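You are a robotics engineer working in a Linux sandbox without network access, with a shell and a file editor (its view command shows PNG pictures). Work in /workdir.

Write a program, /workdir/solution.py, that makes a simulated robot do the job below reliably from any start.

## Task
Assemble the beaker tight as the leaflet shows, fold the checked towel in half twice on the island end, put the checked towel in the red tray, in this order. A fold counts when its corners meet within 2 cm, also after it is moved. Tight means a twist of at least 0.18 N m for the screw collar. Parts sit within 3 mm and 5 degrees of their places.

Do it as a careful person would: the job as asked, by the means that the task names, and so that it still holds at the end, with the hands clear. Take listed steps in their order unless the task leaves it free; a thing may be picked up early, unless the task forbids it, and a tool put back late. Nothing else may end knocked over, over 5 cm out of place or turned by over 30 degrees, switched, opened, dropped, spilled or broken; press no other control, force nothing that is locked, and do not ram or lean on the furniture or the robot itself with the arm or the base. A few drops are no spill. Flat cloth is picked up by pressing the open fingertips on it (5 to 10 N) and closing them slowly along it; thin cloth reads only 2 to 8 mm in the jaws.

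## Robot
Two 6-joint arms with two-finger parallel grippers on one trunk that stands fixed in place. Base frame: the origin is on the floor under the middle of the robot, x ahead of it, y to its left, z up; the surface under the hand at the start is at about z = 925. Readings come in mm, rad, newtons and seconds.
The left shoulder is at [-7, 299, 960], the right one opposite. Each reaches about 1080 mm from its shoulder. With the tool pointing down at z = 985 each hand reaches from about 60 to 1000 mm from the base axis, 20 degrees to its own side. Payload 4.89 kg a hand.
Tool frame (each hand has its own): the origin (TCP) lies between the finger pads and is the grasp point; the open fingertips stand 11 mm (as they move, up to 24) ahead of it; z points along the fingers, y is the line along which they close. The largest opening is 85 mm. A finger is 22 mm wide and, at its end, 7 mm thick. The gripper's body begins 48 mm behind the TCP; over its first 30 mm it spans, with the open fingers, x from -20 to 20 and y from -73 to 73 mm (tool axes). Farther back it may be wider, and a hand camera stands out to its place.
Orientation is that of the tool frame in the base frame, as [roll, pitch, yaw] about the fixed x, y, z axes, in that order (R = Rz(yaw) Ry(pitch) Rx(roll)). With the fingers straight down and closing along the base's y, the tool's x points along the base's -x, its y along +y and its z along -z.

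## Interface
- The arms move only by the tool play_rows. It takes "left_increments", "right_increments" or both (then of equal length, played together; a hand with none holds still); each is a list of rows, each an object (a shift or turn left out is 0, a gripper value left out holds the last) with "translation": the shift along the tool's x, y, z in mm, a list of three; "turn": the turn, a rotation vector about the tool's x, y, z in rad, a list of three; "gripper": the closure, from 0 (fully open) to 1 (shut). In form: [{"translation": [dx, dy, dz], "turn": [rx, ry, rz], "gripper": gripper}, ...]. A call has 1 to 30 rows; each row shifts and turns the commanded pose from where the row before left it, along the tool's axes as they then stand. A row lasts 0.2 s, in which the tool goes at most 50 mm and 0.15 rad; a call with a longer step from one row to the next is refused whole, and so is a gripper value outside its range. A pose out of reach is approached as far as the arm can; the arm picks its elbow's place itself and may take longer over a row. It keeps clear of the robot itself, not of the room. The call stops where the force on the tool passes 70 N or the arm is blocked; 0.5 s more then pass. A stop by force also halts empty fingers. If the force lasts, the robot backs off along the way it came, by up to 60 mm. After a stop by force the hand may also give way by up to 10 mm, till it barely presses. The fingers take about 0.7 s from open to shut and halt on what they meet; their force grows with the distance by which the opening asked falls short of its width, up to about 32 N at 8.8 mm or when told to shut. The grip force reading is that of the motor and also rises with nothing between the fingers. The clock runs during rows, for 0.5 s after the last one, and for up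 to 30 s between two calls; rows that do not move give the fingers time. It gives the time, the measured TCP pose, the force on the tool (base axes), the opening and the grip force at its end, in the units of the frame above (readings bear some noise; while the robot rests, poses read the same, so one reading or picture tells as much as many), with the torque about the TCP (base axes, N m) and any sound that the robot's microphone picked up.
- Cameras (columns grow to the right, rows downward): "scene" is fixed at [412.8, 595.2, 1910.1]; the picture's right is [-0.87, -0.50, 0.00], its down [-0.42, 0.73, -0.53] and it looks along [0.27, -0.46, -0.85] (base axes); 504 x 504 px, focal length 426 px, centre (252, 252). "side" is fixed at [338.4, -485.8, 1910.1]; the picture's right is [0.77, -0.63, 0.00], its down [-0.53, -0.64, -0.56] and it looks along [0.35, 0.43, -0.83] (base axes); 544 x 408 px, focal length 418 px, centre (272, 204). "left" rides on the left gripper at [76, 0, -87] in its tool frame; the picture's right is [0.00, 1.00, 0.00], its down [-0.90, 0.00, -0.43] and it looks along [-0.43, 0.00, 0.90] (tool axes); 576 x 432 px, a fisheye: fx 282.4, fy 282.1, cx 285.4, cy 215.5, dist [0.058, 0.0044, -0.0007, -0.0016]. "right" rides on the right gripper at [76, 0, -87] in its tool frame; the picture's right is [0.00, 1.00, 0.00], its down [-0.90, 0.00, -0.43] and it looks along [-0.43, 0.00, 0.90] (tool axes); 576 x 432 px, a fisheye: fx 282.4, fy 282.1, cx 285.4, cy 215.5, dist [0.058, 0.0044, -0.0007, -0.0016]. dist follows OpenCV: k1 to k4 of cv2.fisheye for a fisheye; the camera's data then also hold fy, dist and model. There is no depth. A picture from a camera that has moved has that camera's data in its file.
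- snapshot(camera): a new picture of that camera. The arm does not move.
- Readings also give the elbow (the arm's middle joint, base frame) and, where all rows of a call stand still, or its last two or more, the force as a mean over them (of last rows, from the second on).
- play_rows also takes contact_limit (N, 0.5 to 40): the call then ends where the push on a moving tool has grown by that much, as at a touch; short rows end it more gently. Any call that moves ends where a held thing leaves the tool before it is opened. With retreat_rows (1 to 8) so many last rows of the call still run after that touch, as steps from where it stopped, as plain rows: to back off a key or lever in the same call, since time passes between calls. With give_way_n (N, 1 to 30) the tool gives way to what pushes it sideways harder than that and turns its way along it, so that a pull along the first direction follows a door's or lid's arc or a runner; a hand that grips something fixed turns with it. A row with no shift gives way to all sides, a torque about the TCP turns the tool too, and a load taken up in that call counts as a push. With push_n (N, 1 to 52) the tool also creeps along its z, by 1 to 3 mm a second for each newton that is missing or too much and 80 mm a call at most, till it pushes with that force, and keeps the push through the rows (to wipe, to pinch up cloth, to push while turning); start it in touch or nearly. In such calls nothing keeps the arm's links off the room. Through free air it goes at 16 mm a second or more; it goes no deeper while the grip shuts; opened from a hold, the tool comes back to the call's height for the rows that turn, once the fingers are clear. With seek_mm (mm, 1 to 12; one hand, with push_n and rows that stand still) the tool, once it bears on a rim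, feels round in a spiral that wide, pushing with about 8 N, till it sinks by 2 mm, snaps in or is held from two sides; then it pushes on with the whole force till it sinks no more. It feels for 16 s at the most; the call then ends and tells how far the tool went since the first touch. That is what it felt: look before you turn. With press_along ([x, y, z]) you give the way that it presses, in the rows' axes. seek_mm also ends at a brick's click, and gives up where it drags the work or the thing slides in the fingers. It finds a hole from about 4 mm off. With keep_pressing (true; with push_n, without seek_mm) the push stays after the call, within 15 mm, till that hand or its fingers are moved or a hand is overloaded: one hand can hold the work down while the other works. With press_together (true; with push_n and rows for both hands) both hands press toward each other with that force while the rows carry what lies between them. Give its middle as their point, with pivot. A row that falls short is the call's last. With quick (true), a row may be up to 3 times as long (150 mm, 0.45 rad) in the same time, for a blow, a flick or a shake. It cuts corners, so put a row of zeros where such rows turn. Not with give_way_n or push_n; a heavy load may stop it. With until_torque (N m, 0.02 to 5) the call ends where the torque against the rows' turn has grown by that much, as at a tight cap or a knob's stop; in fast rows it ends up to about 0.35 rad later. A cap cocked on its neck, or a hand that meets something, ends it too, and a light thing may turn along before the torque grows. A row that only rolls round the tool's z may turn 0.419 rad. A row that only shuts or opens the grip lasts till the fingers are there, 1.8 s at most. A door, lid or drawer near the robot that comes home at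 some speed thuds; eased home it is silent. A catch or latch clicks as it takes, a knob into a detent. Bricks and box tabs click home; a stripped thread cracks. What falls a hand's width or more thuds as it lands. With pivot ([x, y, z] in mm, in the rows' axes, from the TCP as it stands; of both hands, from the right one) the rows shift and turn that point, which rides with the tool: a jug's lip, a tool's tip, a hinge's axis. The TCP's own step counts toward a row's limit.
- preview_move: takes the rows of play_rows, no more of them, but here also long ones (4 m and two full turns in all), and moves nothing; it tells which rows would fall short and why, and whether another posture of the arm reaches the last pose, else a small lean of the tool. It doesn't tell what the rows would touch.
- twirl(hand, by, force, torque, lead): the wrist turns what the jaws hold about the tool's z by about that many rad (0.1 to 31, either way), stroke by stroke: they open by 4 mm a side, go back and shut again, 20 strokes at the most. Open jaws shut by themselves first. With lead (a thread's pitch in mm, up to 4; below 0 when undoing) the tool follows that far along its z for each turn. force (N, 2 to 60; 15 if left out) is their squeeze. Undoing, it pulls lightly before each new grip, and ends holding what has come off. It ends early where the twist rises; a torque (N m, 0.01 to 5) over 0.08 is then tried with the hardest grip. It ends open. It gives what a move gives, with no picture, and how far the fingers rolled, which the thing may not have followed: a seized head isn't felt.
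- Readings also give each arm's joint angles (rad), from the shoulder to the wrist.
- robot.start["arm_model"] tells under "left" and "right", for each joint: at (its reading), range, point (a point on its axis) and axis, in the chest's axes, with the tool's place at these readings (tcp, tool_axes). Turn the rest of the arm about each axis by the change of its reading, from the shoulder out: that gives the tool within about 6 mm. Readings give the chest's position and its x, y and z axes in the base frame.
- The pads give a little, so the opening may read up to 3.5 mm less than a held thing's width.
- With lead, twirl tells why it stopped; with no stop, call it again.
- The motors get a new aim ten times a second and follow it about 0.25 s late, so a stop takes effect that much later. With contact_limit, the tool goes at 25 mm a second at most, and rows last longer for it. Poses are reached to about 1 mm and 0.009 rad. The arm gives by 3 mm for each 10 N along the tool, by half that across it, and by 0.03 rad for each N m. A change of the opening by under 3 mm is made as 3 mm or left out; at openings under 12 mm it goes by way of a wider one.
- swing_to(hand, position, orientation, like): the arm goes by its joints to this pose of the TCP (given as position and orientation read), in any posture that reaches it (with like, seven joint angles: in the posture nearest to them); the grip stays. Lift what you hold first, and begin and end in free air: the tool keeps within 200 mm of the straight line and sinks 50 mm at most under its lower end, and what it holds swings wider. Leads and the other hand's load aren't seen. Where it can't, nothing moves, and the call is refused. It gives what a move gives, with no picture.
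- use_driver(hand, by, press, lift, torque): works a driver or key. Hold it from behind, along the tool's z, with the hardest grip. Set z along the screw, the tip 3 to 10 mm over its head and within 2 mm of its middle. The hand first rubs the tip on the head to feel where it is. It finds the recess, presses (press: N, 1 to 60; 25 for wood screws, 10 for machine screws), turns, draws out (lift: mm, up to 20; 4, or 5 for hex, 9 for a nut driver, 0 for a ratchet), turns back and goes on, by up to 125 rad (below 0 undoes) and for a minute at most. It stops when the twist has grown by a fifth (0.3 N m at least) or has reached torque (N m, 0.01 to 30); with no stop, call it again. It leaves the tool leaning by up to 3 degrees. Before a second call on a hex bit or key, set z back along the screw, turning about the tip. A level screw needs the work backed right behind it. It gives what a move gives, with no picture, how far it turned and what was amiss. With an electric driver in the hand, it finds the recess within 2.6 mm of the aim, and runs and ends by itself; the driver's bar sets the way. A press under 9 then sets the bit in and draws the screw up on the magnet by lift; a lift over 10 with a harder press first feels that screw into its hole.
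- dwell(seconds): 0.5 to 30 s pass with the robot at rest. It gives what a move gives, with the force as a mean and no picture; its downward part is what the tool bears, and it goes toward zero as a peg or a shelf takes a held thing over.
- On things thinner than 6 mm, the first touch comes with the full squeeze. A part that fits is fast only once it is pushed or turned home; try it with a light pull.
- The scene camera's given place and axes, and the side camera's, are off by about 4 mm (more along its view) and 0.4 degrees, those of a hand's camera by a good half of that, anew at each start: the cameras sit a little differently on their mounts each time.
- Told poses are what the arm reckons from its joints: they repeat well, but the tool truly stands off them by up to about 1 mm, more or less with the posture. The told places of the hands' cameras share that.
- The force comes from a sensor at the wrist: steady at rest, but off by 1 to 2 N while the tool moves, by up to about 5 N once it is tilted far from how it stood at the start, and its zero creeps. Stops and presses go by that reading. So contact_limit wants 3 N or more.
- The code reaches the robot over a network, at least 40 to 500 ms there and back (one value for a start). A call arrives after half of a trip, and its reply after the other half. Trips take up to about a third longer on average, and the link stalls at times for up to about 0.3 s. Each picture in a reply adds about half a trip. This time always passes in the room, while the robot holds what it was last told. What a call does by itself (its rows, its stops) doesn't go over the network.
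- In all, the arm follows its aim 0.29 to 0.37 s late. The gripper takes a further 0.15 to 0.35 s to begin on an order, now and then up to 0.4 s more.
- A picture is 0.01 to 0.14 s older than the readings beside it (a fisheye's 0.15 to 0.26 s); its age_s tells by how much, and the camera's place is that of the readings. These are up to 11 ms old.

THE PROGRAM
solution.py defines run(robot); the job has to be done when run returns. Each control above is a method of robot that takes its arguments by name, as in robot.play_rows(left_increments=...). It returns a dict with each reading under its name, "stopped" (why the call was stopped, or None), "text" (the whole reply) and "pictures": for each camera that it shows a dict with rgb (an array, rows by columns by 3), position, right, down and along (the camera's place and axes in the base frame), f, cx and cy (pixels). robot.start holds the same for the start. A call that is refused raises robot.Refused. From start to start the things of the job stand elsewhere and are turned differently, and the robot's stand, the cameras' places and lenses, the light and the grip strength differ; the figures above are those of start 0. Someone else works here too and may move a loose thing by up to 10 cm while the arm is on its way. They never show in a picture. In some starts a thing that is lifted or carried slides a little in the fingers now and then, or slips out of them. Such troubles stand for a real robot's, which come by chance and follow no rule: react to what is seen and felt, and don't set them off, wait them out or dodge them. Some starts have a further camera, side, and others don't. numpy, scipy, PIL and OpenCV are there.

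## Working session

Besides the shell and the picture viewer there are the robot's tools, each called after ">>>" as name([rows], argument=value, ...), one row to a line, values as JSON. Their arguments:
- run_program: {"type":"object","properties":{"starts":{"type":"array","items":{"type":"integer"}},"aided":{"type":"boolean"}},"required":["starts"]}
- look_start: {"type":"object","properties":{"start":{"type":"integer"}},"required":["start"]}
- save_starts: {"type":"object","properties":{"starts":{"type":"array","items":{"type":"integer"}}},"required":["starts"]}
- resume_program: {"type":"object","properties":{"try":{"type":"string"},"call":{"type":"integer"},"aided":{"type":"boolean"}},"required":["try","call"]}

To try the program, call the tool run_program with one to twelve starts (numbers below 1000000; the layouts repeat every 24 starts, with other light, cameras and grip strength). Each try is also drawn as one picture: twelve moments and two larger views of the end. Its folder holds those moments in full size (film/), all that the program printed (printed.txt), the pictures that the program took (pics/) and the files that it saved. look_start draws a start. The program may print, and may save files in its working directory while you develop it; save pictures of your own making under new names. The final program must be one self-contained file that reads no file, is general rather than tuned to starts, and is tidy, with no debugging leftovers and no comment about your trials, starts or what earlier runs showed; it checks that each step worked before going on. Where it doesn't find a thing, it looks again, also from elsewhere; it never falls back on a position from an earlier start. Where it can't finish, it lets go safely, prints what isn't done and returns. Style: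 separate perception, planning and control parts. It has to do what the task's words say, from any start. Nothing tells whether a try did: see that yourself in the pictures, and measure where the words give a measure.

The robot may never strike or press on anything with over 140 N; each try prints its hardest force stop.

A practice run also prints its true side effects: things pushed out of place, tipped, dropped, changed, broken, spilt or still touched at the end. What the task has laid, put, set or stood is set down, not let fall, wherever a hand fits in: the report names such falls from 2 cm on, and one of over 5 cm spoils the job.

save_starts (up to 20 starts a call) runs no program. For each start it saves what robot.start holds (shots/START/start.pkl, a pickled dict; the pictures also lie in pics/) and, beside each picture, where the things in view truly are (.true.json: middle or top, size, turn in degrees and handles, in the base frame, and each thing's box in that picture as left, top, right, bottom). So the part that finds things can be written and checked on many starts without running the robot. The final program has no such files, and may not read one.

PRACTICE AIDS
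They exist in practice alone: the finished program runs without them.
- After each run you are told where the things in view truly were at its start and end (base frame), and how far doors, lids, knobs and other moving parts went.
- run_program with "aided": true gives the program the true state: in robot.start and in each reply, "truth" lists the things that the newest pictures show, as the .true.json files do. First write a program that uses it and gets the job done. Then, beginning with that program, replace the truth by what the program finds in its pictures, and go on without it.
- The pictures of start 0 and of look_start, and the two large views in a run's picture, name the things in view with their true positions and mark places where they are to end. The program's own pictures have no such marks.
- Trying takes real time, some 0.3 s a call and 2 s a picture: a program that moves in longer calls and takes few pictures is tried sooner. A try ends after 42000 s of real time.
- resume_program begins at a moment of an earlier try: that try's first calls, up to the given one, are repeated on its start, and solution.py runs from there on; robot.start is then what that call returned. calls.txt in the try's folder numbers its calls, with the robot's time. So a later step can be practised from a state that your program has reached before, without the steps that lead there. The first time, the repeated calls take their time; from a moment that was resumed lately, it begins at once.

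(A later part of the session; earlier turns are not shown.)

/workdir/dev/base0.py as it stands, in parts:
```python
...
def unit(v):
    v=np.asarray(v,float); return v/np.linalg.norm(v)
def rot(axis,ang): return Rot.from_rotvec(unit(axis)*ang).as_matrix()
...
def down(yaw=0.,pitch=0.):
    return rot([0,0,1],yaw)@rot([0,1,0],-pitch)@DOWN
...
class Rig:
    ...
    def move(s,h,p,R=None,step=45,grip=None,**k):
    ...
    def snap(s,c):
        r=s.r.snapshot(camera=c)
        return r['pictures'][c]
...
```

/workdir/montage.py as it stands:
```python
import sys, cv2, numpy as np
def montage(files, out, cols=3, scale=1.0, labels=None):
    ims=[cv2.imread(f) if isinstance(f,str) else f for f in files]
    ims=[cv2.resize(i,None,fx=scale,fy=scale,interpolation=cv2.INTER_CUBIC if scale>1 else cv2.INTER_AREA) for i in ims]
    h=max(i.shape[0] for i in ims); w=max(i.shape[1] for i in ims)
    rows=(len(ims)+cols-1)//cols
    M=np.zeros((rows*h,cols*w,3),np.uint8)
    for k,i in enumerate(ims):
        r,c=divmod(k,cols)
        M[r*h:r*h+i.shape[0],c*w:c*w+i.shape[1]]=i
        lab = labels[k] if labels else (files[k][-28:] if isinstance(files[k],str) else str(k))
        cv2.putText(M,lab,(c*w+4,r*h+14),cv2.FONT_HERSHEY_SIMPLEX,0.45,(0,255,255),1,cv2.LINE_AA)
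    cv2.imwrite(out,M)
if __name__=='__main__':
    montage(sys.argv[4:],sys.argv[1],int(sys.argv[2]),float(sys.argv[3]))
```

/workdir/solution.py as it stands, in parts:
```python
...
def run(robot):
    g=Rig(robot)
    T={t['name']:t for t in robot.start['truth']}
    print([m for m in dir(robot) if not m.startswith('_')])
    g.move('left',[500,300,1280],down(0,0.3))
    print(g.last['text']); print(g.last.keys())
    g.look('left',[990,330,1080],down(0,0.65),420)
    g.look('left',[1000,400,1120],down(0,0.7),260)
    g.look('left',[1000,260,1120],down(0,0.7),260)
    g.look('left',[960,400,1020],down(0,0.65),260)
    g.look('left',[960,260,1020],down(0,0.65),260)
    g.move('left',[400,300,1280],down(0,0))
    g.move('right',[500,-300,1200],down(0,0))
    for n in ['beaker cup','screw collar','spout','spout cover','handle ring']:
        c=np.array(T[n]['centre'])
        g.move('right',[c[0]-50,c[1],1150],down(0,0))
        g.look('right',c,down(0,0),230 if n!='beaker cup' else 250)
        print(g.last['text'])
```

```bash
cd /workdir && sed -i 's/\[990,330,1080\],down(0,0.65),420/[970,320,1060],down(0,0.65),330/; s/\[1000,400,1120\],down(0,0.7),260/[1000,410,1120],down(0,0.65),210/; s/\[1000,260,1120\],down(0,0.7),260/[1000,220,1120],down(0,0.65),210/; s/\[960,400,1020\],down(0,0.65),260/[945,410,1020],down(0,0.65),210/; s/\[960,260,1020\],down(0,0.65),260/[945,220,1020],down(0,0.65),210/' solution.py && tail -22 solution.py
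```

```text
    def look(s,h,target,R,dist):
        p=np.array(target,float)-dist*(R@CAM_AX)-R@CAM
        s.move(h,p,R)
        return s.snap(h)
def run(robot):
    g=Rig(robot)
    T={t['name']:t for t in robot.start['truth']}
    print([m for m in dir(robot) if not m.startswith('_')])
    g.move('left',[500,300,1280],down(0,0.3))
    print(g.last['text']); print(g.last.keys())
    g.look('left',[970,320,1060],down(0,0.65),330)
    g.look('left',[1000,410,1120],down(0,0.65),210)
    g.look('left',[1000,220,1120],down(0,0.65),210)
    g.look('left',[945,410,1020],down(0,0.65),210)
    g.look('left',[945,220,1020],down(0,0.65),210)
    g.move('left',[400,300,1280],down(0,0))
    g.move('right',[500,-300,1200],down(0,0))
    for n in ['beaker cup','screw collar','spout','spout cover','handle ring']:
        c=np.array(T[n]['centre'])
        g.move('right',[c[0]-50,c[1],1150],down(0,0))
        g.look('right',c,down(0,0),230 if n!='beaker cup' else 250)
        print(g.last['text'])
```

>>> run_program(starts=[0], aided=true)

```text
start 0: the program ran to its end; ended at 32 s after 28 calls; force stops 0; side effects: none; picture: runs/003_start0/film.png
truly, at the start (base frame, mm): beaker cup middle [552.0, -256.0, 990.0], turned 13.0 degrees; handle ring middle [827.0, -219.0, 958.0], turned -179.0 degrees; spout middle [670.0, -317.0, 957.0], turned 119.0 degrees; screw collar middle [589.0, -374.0, 948.0], turned -77.0 degrees; spout cover middle [766.0, -387.0, 959.0], turned -73.0 degrees; checked towel middle [700.0, 63.0, 926.0], its own corners [[551.0, 267.0, 926.0], [550.0, -144.0, 926.0], [850.0, -144.0, 926.0], [848.0, 267.0, 926.0]], 100% lying open; island end top [640.0, -62.0, 925.0], turned -90.0 degrees; tray top [630.0, 393.0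, 929.0], turned -87.0 degrees
truly, at the end (base frame, mm): beaker cup middle [552.0, -256.0, 990.0], turned 13.0 degrees; handle ring middle [827.0, -219.0, 958.0], turned -179.0 degrees; spout middle [670.0, -317.0, 957.0], turned 119.0 degrees; screw collar middle [589.0, -374.0, 948.0], turned -77.0 degrees; spout cover middle [766.0, -387.0, 959.0], turned -73.0 degrees; checked towel middle [700.0, 63.0, 926.0], its own corners [[551.0, 267.0, 926.0], [550.0, -144.0, 926.0], [850.0, -144.0, 926.0], [848.0, 267.0, 926.0]], 100% lying open; island end top [640.0, -62.0, 925.0], turned -90.0 degrees; tray top [630.0, 393.0, 929.0], turned -87.0 degrees; drying board middle [700.0, -283.0, 957.0], turned -90.0 degrees; bamboo plant middle [1164.0, -131.0, 1199.0], turned 90.0 degrees; orange t-shirt middle [661.0, -539.0, 955.0], its own corners (two of the hem, then the upper outer ends) [[629.0, -550.0, 934.0], [655.0, -557.0, 926.0], [719.0, -625.0, 926.0], [634.0, -439.0, 927.0]], the middle of its top edge [705.0, -522.0, 927.0], 21% lying open; red tray middle [630.0, 393.0, 942.0], turned -87.0 degrees
0.01, -0.01, -0.02]
left_grip_width: 85.2
left_gripper_force: 0.0
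left_joint angles: [-0.051, -0.304, 0.0, 1.466, 1.168, 1.573, -0.058]
left_elbow: [-66.1, 406.8, 1365.9]
right_position: [646.3, -316.6, 1077.7]
right_orientation: [-3.14, -0.002, -3.138]
right_ft_force: [-0.5, -0.2, 0.5]
right_moment: [0.04, -0.07, 0.01]
right_grip_width: 85.2
right_gripper_force: 0.0
right_joint angles: [-0.052, 0.22, 0.0, 1.492, 1.71, 1.573, -0.056]
right_elbow: [153.0, -417.9, 1374.9]
right joints allow a turn about the tool's z of: [2.967, -2.967]
chest position: [-0.3, 0.1, 960.1]
chest axes: [[1.0, 0.0, 0.0002], [0.0, 1.0, -0.0001], [-0.0002, 0.0001, 1.0]]
right to [ 716. -387. 1150.] err [-0.5 -0.2  0. ] 0.0042 t 25.5 pics []
right to [ 742.8 -387.  1079.5] err [ 0.4 -0.5  0.4] 0.0085 t 26.7 pics []
time: 26.7
left_position: [399.8, 303.2, 1279.6]
left_orientation: [3.14, 0.005, 3.135]
left_ft_force: [-0.5, 0.0, 0.0]
left_moment: [-0.01, -0.07, -0.03]
left_grip_width: 85.2
left_gripper_force: 0.1
left_joint angles: [-0.051, -0.304, 0.0, 1.466, 1.168, 1.573, -0.058]
left_elbow: [-66.1, 406.8, 1365.9]
right_position: [743.2, -387.5, 1079.9]
right_orientation: [3.14, 0.007, 3.137]
right_ft_force: [0.0, 0.3, 0.2]
right_moment: [-0.03, 0.0, 0.02]
right_grip_width: 85.2
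right_gripper_force: 0.1
right_joint angles: [-0.152, 0.433, 0.0, 1.203, 1.641, 1.567, -0.147]
right_elbow: [237.0, -439.9, 1345.9]
right joints allow a turn about the tool's z of: [3.142, -2.793]
chest position: [-0.3, 0.1, 960.1]
chest axes: [[1.0, 0.0, 0.0002], [0.0, 1.0, -0.0001], [-0.0002, 0.0001, 1.0]]
right to [ 777. -219. 1150.] err [ 0.  -0.6 -0.3] 0.006 t 29.5 pics []
right to [ 803.8 -219.  1078.5] err [-0.   0.6 -0.1] 0.0056 t 31.4 pics []
time: 31.4
left_position: [400.2, 303.1, 1279.5]
left_orientation: [3.14, 0.003, 3.135]
left_ft_force: [0.0, 0.1, 0.2]
left_moment: [-0.02, 0.0, -0.01]
left_grip_width: 85.2
left_gripper_force: 0.0
left_joint angles: [-0.051, -0.304, 0.0, 1.466, 1.168, 1.573, -0.058]
left_elbow: [-66.1, 406.8, 1365.9]
right_position: [803.8, -218.4, 1078.4]
right_orientation: [-3.14, -0.004, -3.138]
right_ft_force: [0.1, -0.3, 0.1]
right_moment: [0.05, -0.01, 0.01]
right_grip_width: 85.2
right_gripper_force: 0.1
right_joint angles: [0.091, 0.686, 0.0, 0.805, 1.485, 1.573, 0.086]
right_elbow: [327.0, -389.0, 1288.9]
right joints allow a turn about the tool's z of: [2.967, -3.142]
chest position: [-0.1, 0.0, 960.1]
chest axes: [[1.0, 0.0, 0.0], [0.0, 1.0, 0.0], [0.0, 0.0, 1.0]]
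```

```bash
cd /workdir && ls runs/003_start0 runs/003_start0/pics; head -60 runs/003_start0/printed.txt; cat runs/003_start0/calls.txt | head -10
```

```text
runs/003_start0:
calls.txt
film
film.png
pics
printed.txt
solution.py

runs/003_start0/pics:
000_left.json
000_left.png
000_right.json
000_right.png
000_scene.json
000_scene.png
000_side.json
000_side.png
003_left.json
003_left.png
006_left.json
006_left.png
008_left.json
008_left.png
010_left.json
010_left.png
013_left.json
013_left.png
019_right.json
019_right.png
022_right.json
022_right.png
026_right.json
026_right.png
029_right.json
029_right.png
033_right.json
033_right.png
['Refused', 'start']
left to [ 500  300 1280] err [-0.3 -0.2  0.4] 0.0082 t 1.9 pics []
time: 1.9
left_position: [499.7, 299.8, 1280.4]
left_orientation: [-3.14, 0.293, 3.138]
left_ft_force: [0.3, 0.2, -0.4]
left_moment: [-0.02, 0.03, -0.03]
left_grip_width: 85.2
left_gripper_force: 0.0
left_joint angles: [-0.04, -0.253, 0.0, 1.534, 1.574, 1.557, -0.042]
left_elbow: [-46.0, 409.1, 1371.0]
right_position: [370.2, -296.8, 1300.7]
right_orientation: [-3.14, 0.002, -3.14]
right_ft_force: [-0.2, -0.1, 0.0]
right_moment: [0.01, -0.04, 0.0]
right_grip_width: 85.2
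right_gripper_force: 0.1
right_joint angles: [-0.033, -0.34, 0.0, 1.428, 1.091, 1.573, -0.037]
right_elbow: [-81.1, -408.1, 1361.2]
left joints allow a turn about the tool's z of: [2.967, -2.967]
chest position: [-0.2, -0.1, 960.1]
chest axes: [[1.0, 0.0, 0.0001], [0.0, 1.0, 0.0001], [-0.0001, -0.0001, 1.0]]
dict_keys(['stopped', 'text', 'time', 'left_position', 'left_orientation', 'left_ft_force', 'left_moment', 'left_grip_width', 'left_gripper_force', 'left_joint angles', 'left_elbow', 'right_position', 'right_orientation', 'right_ft_force', 'right_moment', 'right_grip_width', 'right_gripper_force', 'right_joint angles', 'right_elbow', "left joints allow a turn about the tool's z of", 'chest position', 'chest axes', 'truth', 'pictures'])
left to [ 789.7  320.  1187.7] err [0.3 0.4 1.5] 0.0053 t 4.0 pics []
left to [ 926.4  410.  1192.8] err [0.8 1.  1.4] 0.0049 t 5.8 pics []
left to [ 926.4  220.  1192.8] err [-0.6 -0.3 -0.9] 0.0036 t 7.7 pics []
left to [ 871.4  410.  1092.8] err [0.1 0.5 0.6] 0.0084 t 9.6 pics []
left to [ 871.4  220.  1092.8] err [ 0.2 -1.  -0.8] 0.0051 t 11.5 pics []
left to [ 400  300 1280] err [ 0.5  3.3 -1. ] 0.0112 t 14.8 pics []
right to [ 500 -300 1200] err [-0.8  0.4  0.4] 0.003 t 16.4 pics []
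right to [ 502. -256. 1150.] err [-0.1  0.3 -0.6] 0.0039 t 17.5 pics []
right to [ 520.2 -256.  1128.6] err [ 0.5 -0.5  0.8] 0.0095 t 18.5 pics []
time: 18.5
left_position: [399.8, 303.2, 1279.6]
left_orientation: [3.14, 0.005, 3.135]
left_ft_force: [-0.4, 0.3, -0.2]
left_moment: [-0.05, -0.05, 0.0]
left_grip_width: 85.2
left_gripper_force: 0.1
left_joint angles: [-0.049, -0.304, 0.0, 1.466, 1.168, 1.573, -0.056]
left_elbow: [-67.1, 407.0, 1366.1]
right_position: [520.7, -256.5, 1129.4]
right_orientation: [3.135, -0.002, 3.135]
right_ft_force: [-0.1, 0.4, 0.2]
right_moment: [-0.05, -0.01, 0.0]
right_grip_width: 85.2
right_gripper_force: 0.0
right_joint angles: [0.059, -0.051, 0.0, 1.655, 1.602, 1.564, 0.066]
right_elbow: [38.0, -413.9, 1384.0]
right joints allow a turn about the tool's z of: [2.967, -2.967]
chest position: [-0.3, 0.0, 960.1]
chest axes: [[1.0, 0.0, 0.0002], [0.0, 1.0, 0.0], [-0.0002, 0.0, 1.0]]
right to [ 539. -374. 1150.] err [ 0.5 -0.4 -0.2] 0.0049 t 20.0 pics []
right to [ 565.8 -374.  1068.5] err [-0.3  0.3  0.1] 0.0041 t 21.1 pics []
time: 21.1
left_position: [399.9, 303.3, 1279.5]
left_orientation: [3.14, 0.005, 3.135]
left_ft_force: [0.0, 0.3, 0.0]
left_moment: [-0.04, 0.01, -0.02]
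left_grip_width: 85.2
1 1.9 s play_rows
2 4.0 s play_rows
3 4.2 s snapshot
4 5.8 s play_rows
5 5.9 s snapshot
6 7.7 s play_rows
7 7.8 s snapshot
8 9.6 s play_rows
9 9.7 s snapshot
10 11.5 s play_rows
```

```bash
cd /workdir && python3 - <<'EOF'
import cv2
from montage import montage
r='runs/003_start0/pics/'
ims=[cv2.rotate(cv2.imread(r+f'{n:03d}_left.png'),cv2.ROTATE_180)[0:330,100:480] for n in (6,8,10,13)]
montage(ims,'v/m1.png',2,2)
ims=[cv2.imread(r+f'{n:03d}_right.png')[120:320,185:385] for n in (19,22,26,29,33)]
montage(ims,'v/m2.png',3,2.5)
EOF
```

```text
(no output)
```

View /workdir/v/m1.png

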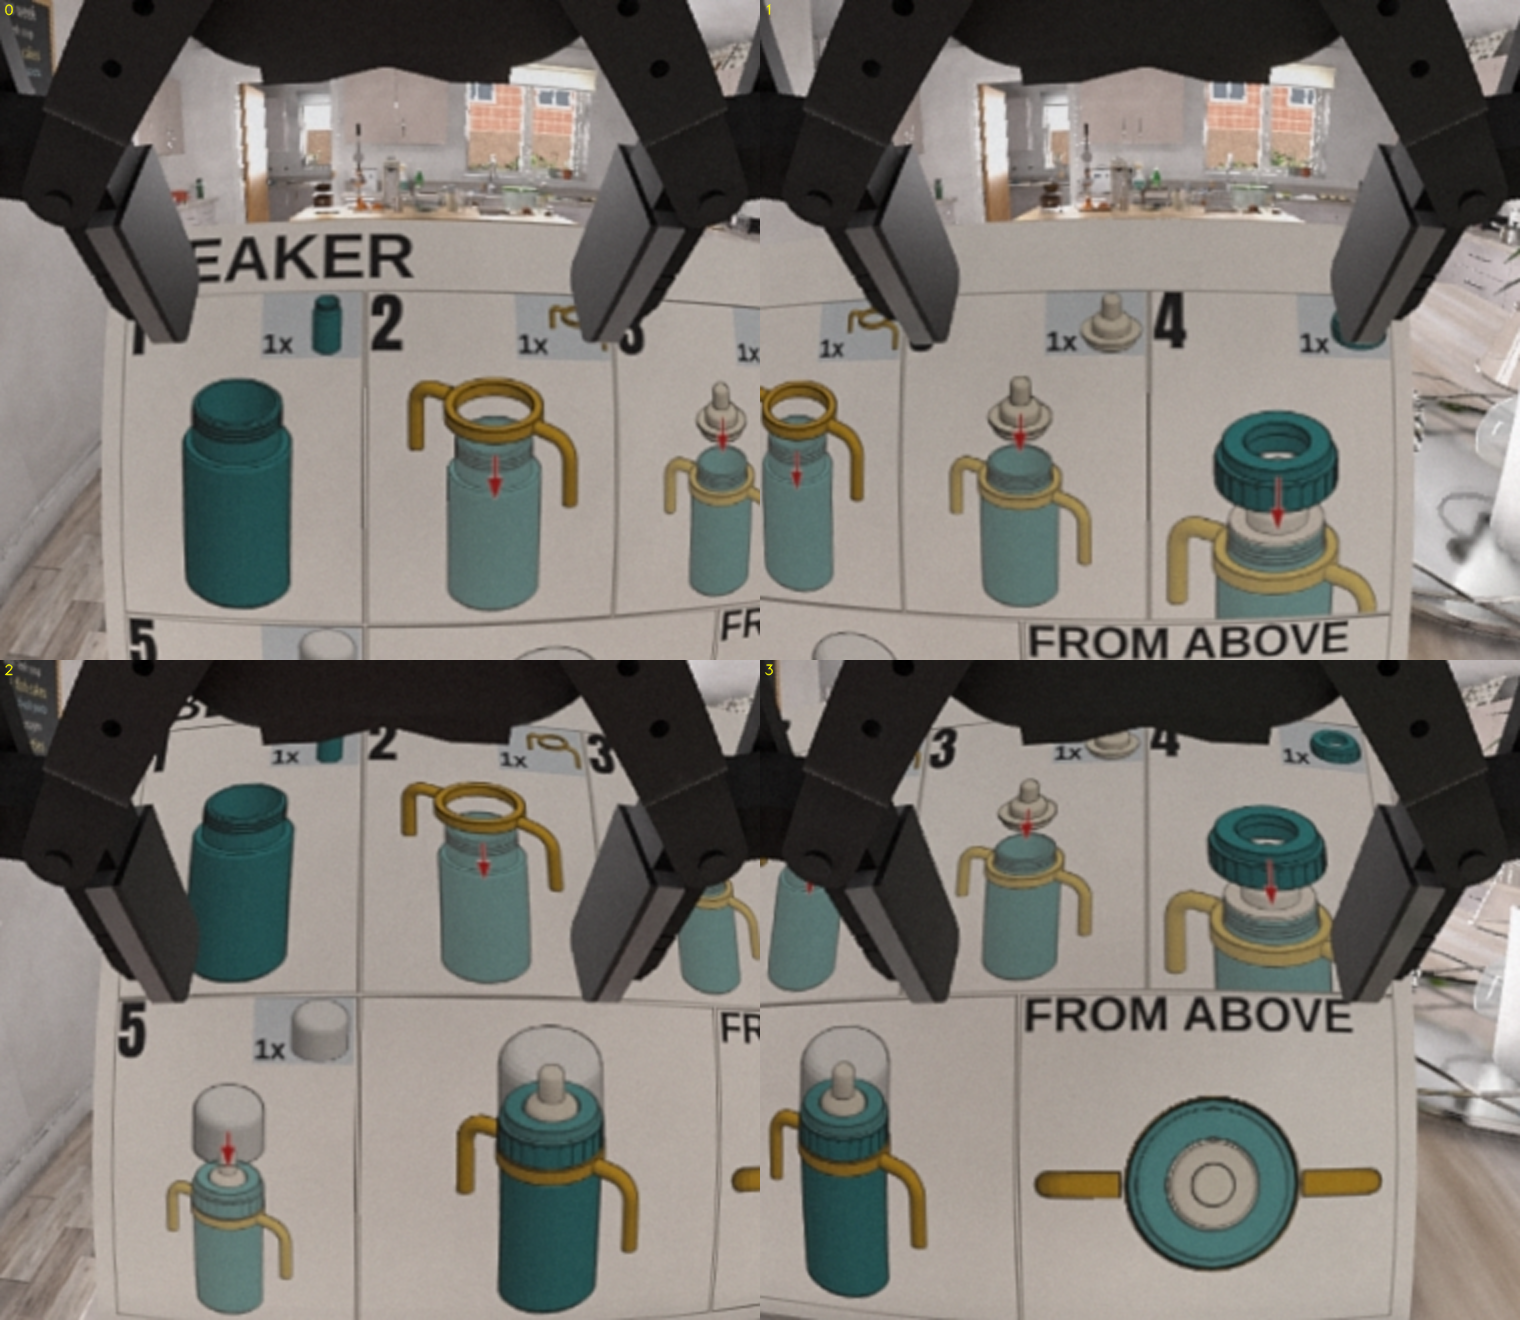

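View /workdir/v/m2.png

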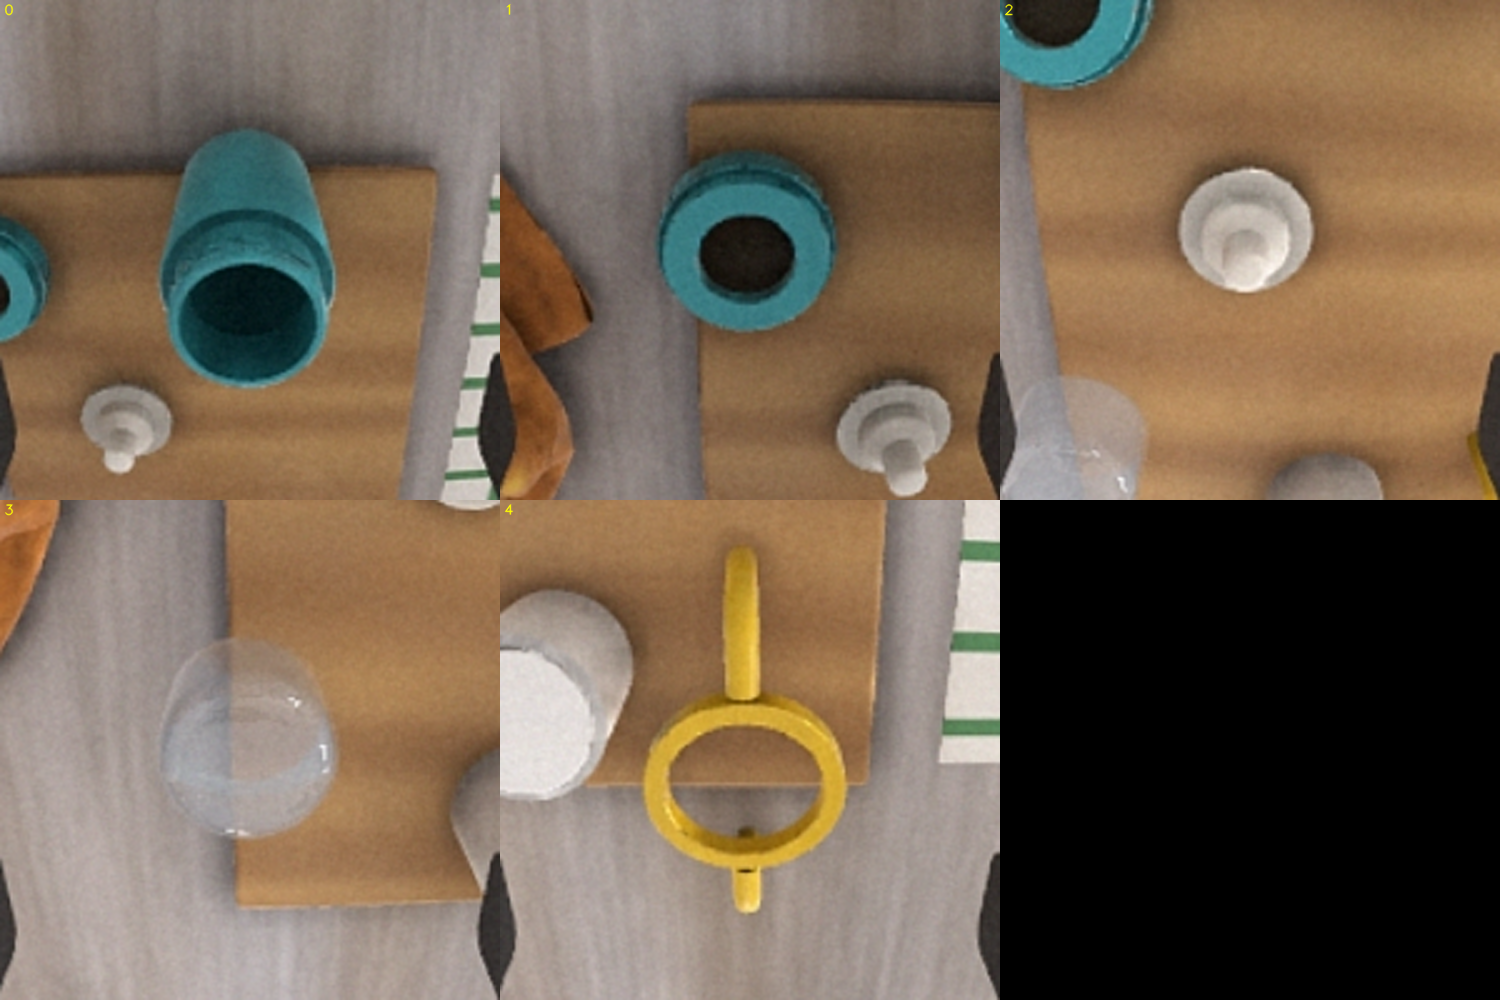

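```bash
cd /workdir
python3 - <<'EOF'
import json,glob,pickle,numpy as np
for s in (12,13):
    th={}
    for f in glob.glob(f'shots/{s}/pics/*.true.json'):
        for t in json.load(open(f))['things']: th[t['name']]=t
    print('---',s)
    for n,t in th.items():
        print('  ',n,{k:v for k,v in t.items() if k not in('name','box','own_corners','size')})
for s in range(14):
    d=pickle.load(open(f'shots/{s}/start.pkl','rb'))
    print(s,d['left_position'],d['left_orientation'],d['right_position'],d['right_orientation'],d['chest position'],[(c,round(p['f']),p['rgb'].shape[:2]) for c,p in d['pictures'].items()],d['left_joint angles'],d['right_joint angles'])
EOF
cat dev/base0.py > solution.py; cat >> solution.py <<'EOF'
def reach_pitch(p,h):
    s=np.array([60,420 if h=='left' else -420,960.])
    d=np.array(p[:2])-s[:2]; u=unit(np.r_[d,0])
    for a in np.arange(0,1.0,0.05):
        z=np.array([0,0,-1])*np.cos(a)+u*np.sin(a)
        w=np.array(p)-242*z-s
        r=np.sqrt(w[0]**2+w[1]**2-127**2)-100*np.cos(a)
        if np.hypot(r,w[2]-100*np.sin(a))<790: break
    return rot(np.cross([0,0,-1],u),a)
def run(robot):
    g=Rig(robot)
    T={t['name']:t for t in robot.start['truth']}
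    g.move('left',[380,380,1280],down())
    b=np.mean([T[n]['centre'] for n in ['beaker cup','screw collar','spout','spout cover','handle ring']],0)
    for dx,dy in ((-100,-70),(-100,70),(20,70),(20,-70)):
        p=[b[0]+dx,b[1]+dy,1170]
        g.move('right',p,reach_pitch(p,'right')@down()); g.snap('right')
    for n,top in [('beaker cup',1044),('screw collar',958),('spout',977),('spout cover',981),('handle ring',990)]:
        c=np.array(T[n]['centre'])
        for yaw in (-1.2,0,1.2):
            p=np.array([c[0],c[1],max(top+70,1090)])
            A=reach_pitch(p,'right')
            p=np.array([c[0],c[1],top])+A@np.array([0,0,p[2]-top])
            if yaw==-1.2: g.move('right',[p[0]-20,p[1],1130],A@down(0))
            g.move('right',p,A@down(yaw)); g.snap('right')
            pickle.dump(g.last.get('truth'),open(f'truth_{n[:7]}_{yaw}.pkl','wb'))
        g.move('right',[p[0]-20,p[1],1130],A@down(0))
EOF
```

```text
--- 12
   beaker cup {'centre': [610.0, -238.0, 990.0], 'yaw': -64.0, 'tilt': 0, 'foot_top_z': [937.0, 1044.0]}
   handle ring {'centre': [816.0, -221.0, 953.0], 'yaw': 48.0, 'tilt': 58, 'foot_top_z': [914.0, 993.0]}
   spout {'centre': [774.0, -411.0, 952.0], 'yaw': -62.0, 'tilt': 36, 'foot_top_z': [917.0, 986.0]}
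   screw collar {'centre': [607.0, -341.0, 948.0], 'yaw': -59.0, 'tilt': 0, 'foot_top_z': [937.0, 958.0]}
   spout cover {'centre': [706.0, -308.0, 959.0], 'yaw': 176.0, 'tilt': 0, 'foot_top_z': [937.0, 981.0]}
   checked towel {'centre': [724.0, 72.0, 926.0], 'corners': [[577.0, 278.0, 926.0], [572.0, -133.0, 926.0], [872.0, -136.0, 926.0], [874.0, 275.0, 926.0]], 'top_z': 939.0, 'lies_open': 1.0}
   island end {'top': [640.0, -62.0, 925.0], 'yaw': -90.0}
   tray {'top': [663.0, 391.0, 929.0], 'yaw': -90.0}
--- 13
   beaker cup {'centre': [678.0, -209.0, 990.0], 'yaw': -101.0, 'tilt': 0, 'foot_top_z': [937.0, 1044.0]}
   handle ring {'centre': [876.0, -207.0, 958.0], 'yaw': 98.0, 'tilt': 6, 'foot_top_z': [924.0, 991.0]}
   spout {'centre': [810.0, -350.0, 957.0], 'yaw': -159.0, 'tilt': 0, 'foot_top_z': [937.0, 977.0]}
   screw collar {'centre': [615.0, -290.0, 948.0], 'yaw': 25.0, 'tilt': 0, 'foot_top_z': [937.0, 958.0]}
   spout cover {'centre': [728.0, -300.0, 959.0], 'yaw': 170.0, 'tilt': 0, 'foot_top_z': [937.0, 981.0]}
   checked towel {'centre': [750.0, 63.0, 926.0], 'corners': [[601.0, 267.0, 926.0], [600.0, -144.0, 926.0], [900.0, -144.0, 926.0], [898.0, 267.0, 926.0]], 'top_z': 939.0, 'lies_open': 1.0}
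   island end {'top': [690.0, -62.0, 925.0], 'yaw': -90.0}
   tray {'top': [690.0, 390.0, 929.0], 'yaw': -86.0}
0 [377.9, 90.3, 1280.2] [-3.141, 0.0, -3.14] [370.4, -296.7, 1300.6] [-3.14, 0.002, -3.14] [-0.1, 0.0, 960.1] [('scene', 426, (504, 504)), ('right', 282, (432, 576)), ('left', 282, (432, 576)), ('side', 418, (408, 544))] [0.506, -0.068, 0.0, 1.278, 1.21, 1.571, 0.508] [-0.033, -0.34, 0.0, 1.428, 1.091, 1.573, -0.037]
1 [379.0, 83.5, 1273.0] [-3.142, 0.0, -3.141] [409.2, -238.9, 1292.9] [3.141, 0.0, 3.141] [0.0, 0.1, 959.9] [('scene', 440, (504, 504)), ('right', 282, (432, 576)), ('left', 282, (432, 576)), ('side', 560, (408, 544))] [0.518, -0.059, 0.0, 1.29, 1.229, 1.571, 0.518] [0.131, -0.209, 0.0, 1.361, 1.152, 1.571, 0.131]
2 [369.8, 117.5, 1285.6] [-3.141, 0.002, -3.14] [427.7, -204.1, 1269.6] [3.141, 0.0, -3.14] [-0.2, 0.2, 960.0] [('scene', 452, (504, 504)), ('right', 282, (432, 576)), ('left', 282, (432, 576)), ('side', 430, (408, 544))] [0.459, -0.124, 0.0, 1.312, 1.192, 1.571, 0.459] [0.211, -0.152, 0.0, 1.381, 1.229, 1.571, 0.209]
3 [378.7, 86.5, 1240.5] [-3.142, 0.0, 3.141] [335.5, -650.8, 1276.5] [-3.14, 0.002, -3.142] [0.1, 0.0, 959.9] [('scene', 472, (504, 504)), ('right', 282, (432, 576)), ('left', 282, (432, 576)), ('side', 560, (408, 544))] [0.513, -0.091, 0.0, 1.405, 1.316, 1.571, 0.513] [-1.08, -0.307, 0.0, 1.477, 1.171, 1.571, -1.079]
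4 [374.5, 101.3, 1239.4] [3.141, 0.0, 3.142] [460.6, -319.7, 1274.4] [-3.14, 0.0, -3.138] [0.1, 0.0, 960.0] [('scene', 617, (504, 504)), ('right', 282, (432, 576)), ('left', 282, (432, 576)), ('side', 431, (408, 544))] [0.487, -0.122, 0.0, 1.436, 1.314, 1.571, 0.487] [-0.084, -0.18, 0.0, 1.391, 1.21, 1.573, -0.087]
5 [383.8, 58.4, 1233.9] [3.141, 0.0, -3.14] [419.6, -371.6, 1288.8] [-3.141, 0.002, -3.141] [0.1, -0.0, 960.0] [('scene', 486, (504, 504)), ('right', 282, (432, 576)), ('left', 282, (432, 576)), ('side', 487, (408, 544))] [0.562, -0.035, 0.0, 1.37, 1.335, 1.571, 0.562] [-0.244, -0.286, 0.0, 1.428, 1.143, 1.571, -0.244]
6 [388.2, 3.9, 1256.9] [-3.142, 0.0, -3.139] [526.2, -491.4, 1233.1] [-3.141, 0.0, -3.142] [0.1, -0.1, 960.1] [('scene', 469, (504, 504)), ('right', 282, (432, 576)), ('left', 282, (432, 576)), ('side', 429, (408, 544))] [0.648, 0.091, 0.0, 1.182, 1.271, 1.571, 0.648] [-0.442, -0.068, 0.0, 1.405, 1.335, 1.571, -0.442]
7 [379.6, 80.2, 1278.2] [-3.141, 0.0, 3.14] [489.1, -274.6, 1254.8] [-3.141, 0.0, -3.141] [0.1, 0.0, 959.9] [('scene', 474, (504, 504)), ('right', 282, (432, 576)), ('left', 282, (432, 576)), ('side', 374, (408, 544))] [0.525, -0.049, 0.0, 1.267, 1.218, 1.571, 0.524] [0.026, -0.099, 0.0, 1.375, 1.276, 1.571, 0.026]
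8 [383.2, 61.4, 1245.6] [3.141, 0.0, -3.142] [479.6, -290.5, 1260.3] [-3.14, 0.002, -3.141] [0.0, 0.2, 959.9] [('scene', 435, (504, 504)), ('right', 282, (432, 576)), ('left', 282, (432, 576)), ('side', 533, (408, 544))] [0.555, -0.035, 0.0, 1.34, 1.306, 1.571, 0.555] [-0.01, -0.129, 0.0, 1.388, 1.258, 1.573, -0.009]
9 [375.7, 97.3, 1261.6] [3.141, 0.0, -3.141] [399.7, -255.7, 1288.2] [-3.142, 0.0, 3.141] [0.1, 0.1, 960.0] [('scene', 494, (504, 504)), ('right', 282, (432, 576)), ('left', 282, (432, 576)), ('side', 560, (408, 544))] [0.494, -0.098, 0.0, 1.356, 1.257, 1.571, 0.494] [0.087, -0.251, 0.0, 1.405, 1.154, 1.571, 0.087]
10 [383.3, 60.5, 1216.7] [3.141, 0.0, -3.142] [532.9, -453.0, 1229.3] [3.142, 0.0, 3.141] [-0.0, -0.0, 959.9] [('scene', 434, (504, 504)), ('right', 282, (432, 576)), ('left', 282, (432, 576)), ('side', 479, (408, 544))] [0.557, -0.049, 0.0, 1.429, 1.381, 1.571, 0.557] [-0.356, -0.065, 0.0, 1.412, 1.347, 1.571, -0.356]
11 [377.9, 86.7, 1233.2] [-3.141, 0.0, 3.14] [401.7, -251.9, 1286.8] [3.141, 0.0, 3.141] [0.1, -0.1, 960.0] [('scene', 416, (504, 504)), ('right', 282, (432, 576)), ('left', 282, (432, 576)), ('side', 444, (408, 544))] [0.513, -0.094, 0.0, 1.428, 1.332, 1.571, 0.513] [0.098, -0.244, 0.0, 1.405, 1.161, 1.571, 0.098]
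12 [381.0, 74.1, 1279.1] [-3.141, 0.0, 3.141] [342.2, -183.3, 1298.7] [3.14, 0.0, 3.14] [0.1, 0.1, 960.2] [('scene', 578, (504, 504)), ('right', 282, (432, 576)), ('left', 282, (432, 576)), ('side', 506, (408, 544))] [0.534, -0.037, 0.0, 1.253, 1.216, 1.571, 0.534] [0.325, -0.262, 0.0, 1.384, 1.122, 1.569, 0.326]
13 [365.1, 132.1, 1305.5] [3.142, 0.0, -3.14] [350.1, -167.0, 1301.6] [3.14, 0.0, 3.142] [0.1, 0.1, 960.0] [('scene', 572, (504, 504)), ('right', 282, (432, 576)), ('left', 282, (432, 576)), ('side', 366, (408, 544))] [0.431, -0.136, 0.0, 1.267, 1.131, 1.571, 0.433] [0.36, -0.22, 0.0, 1.346, 1.126, 1.569, 0.361]
```

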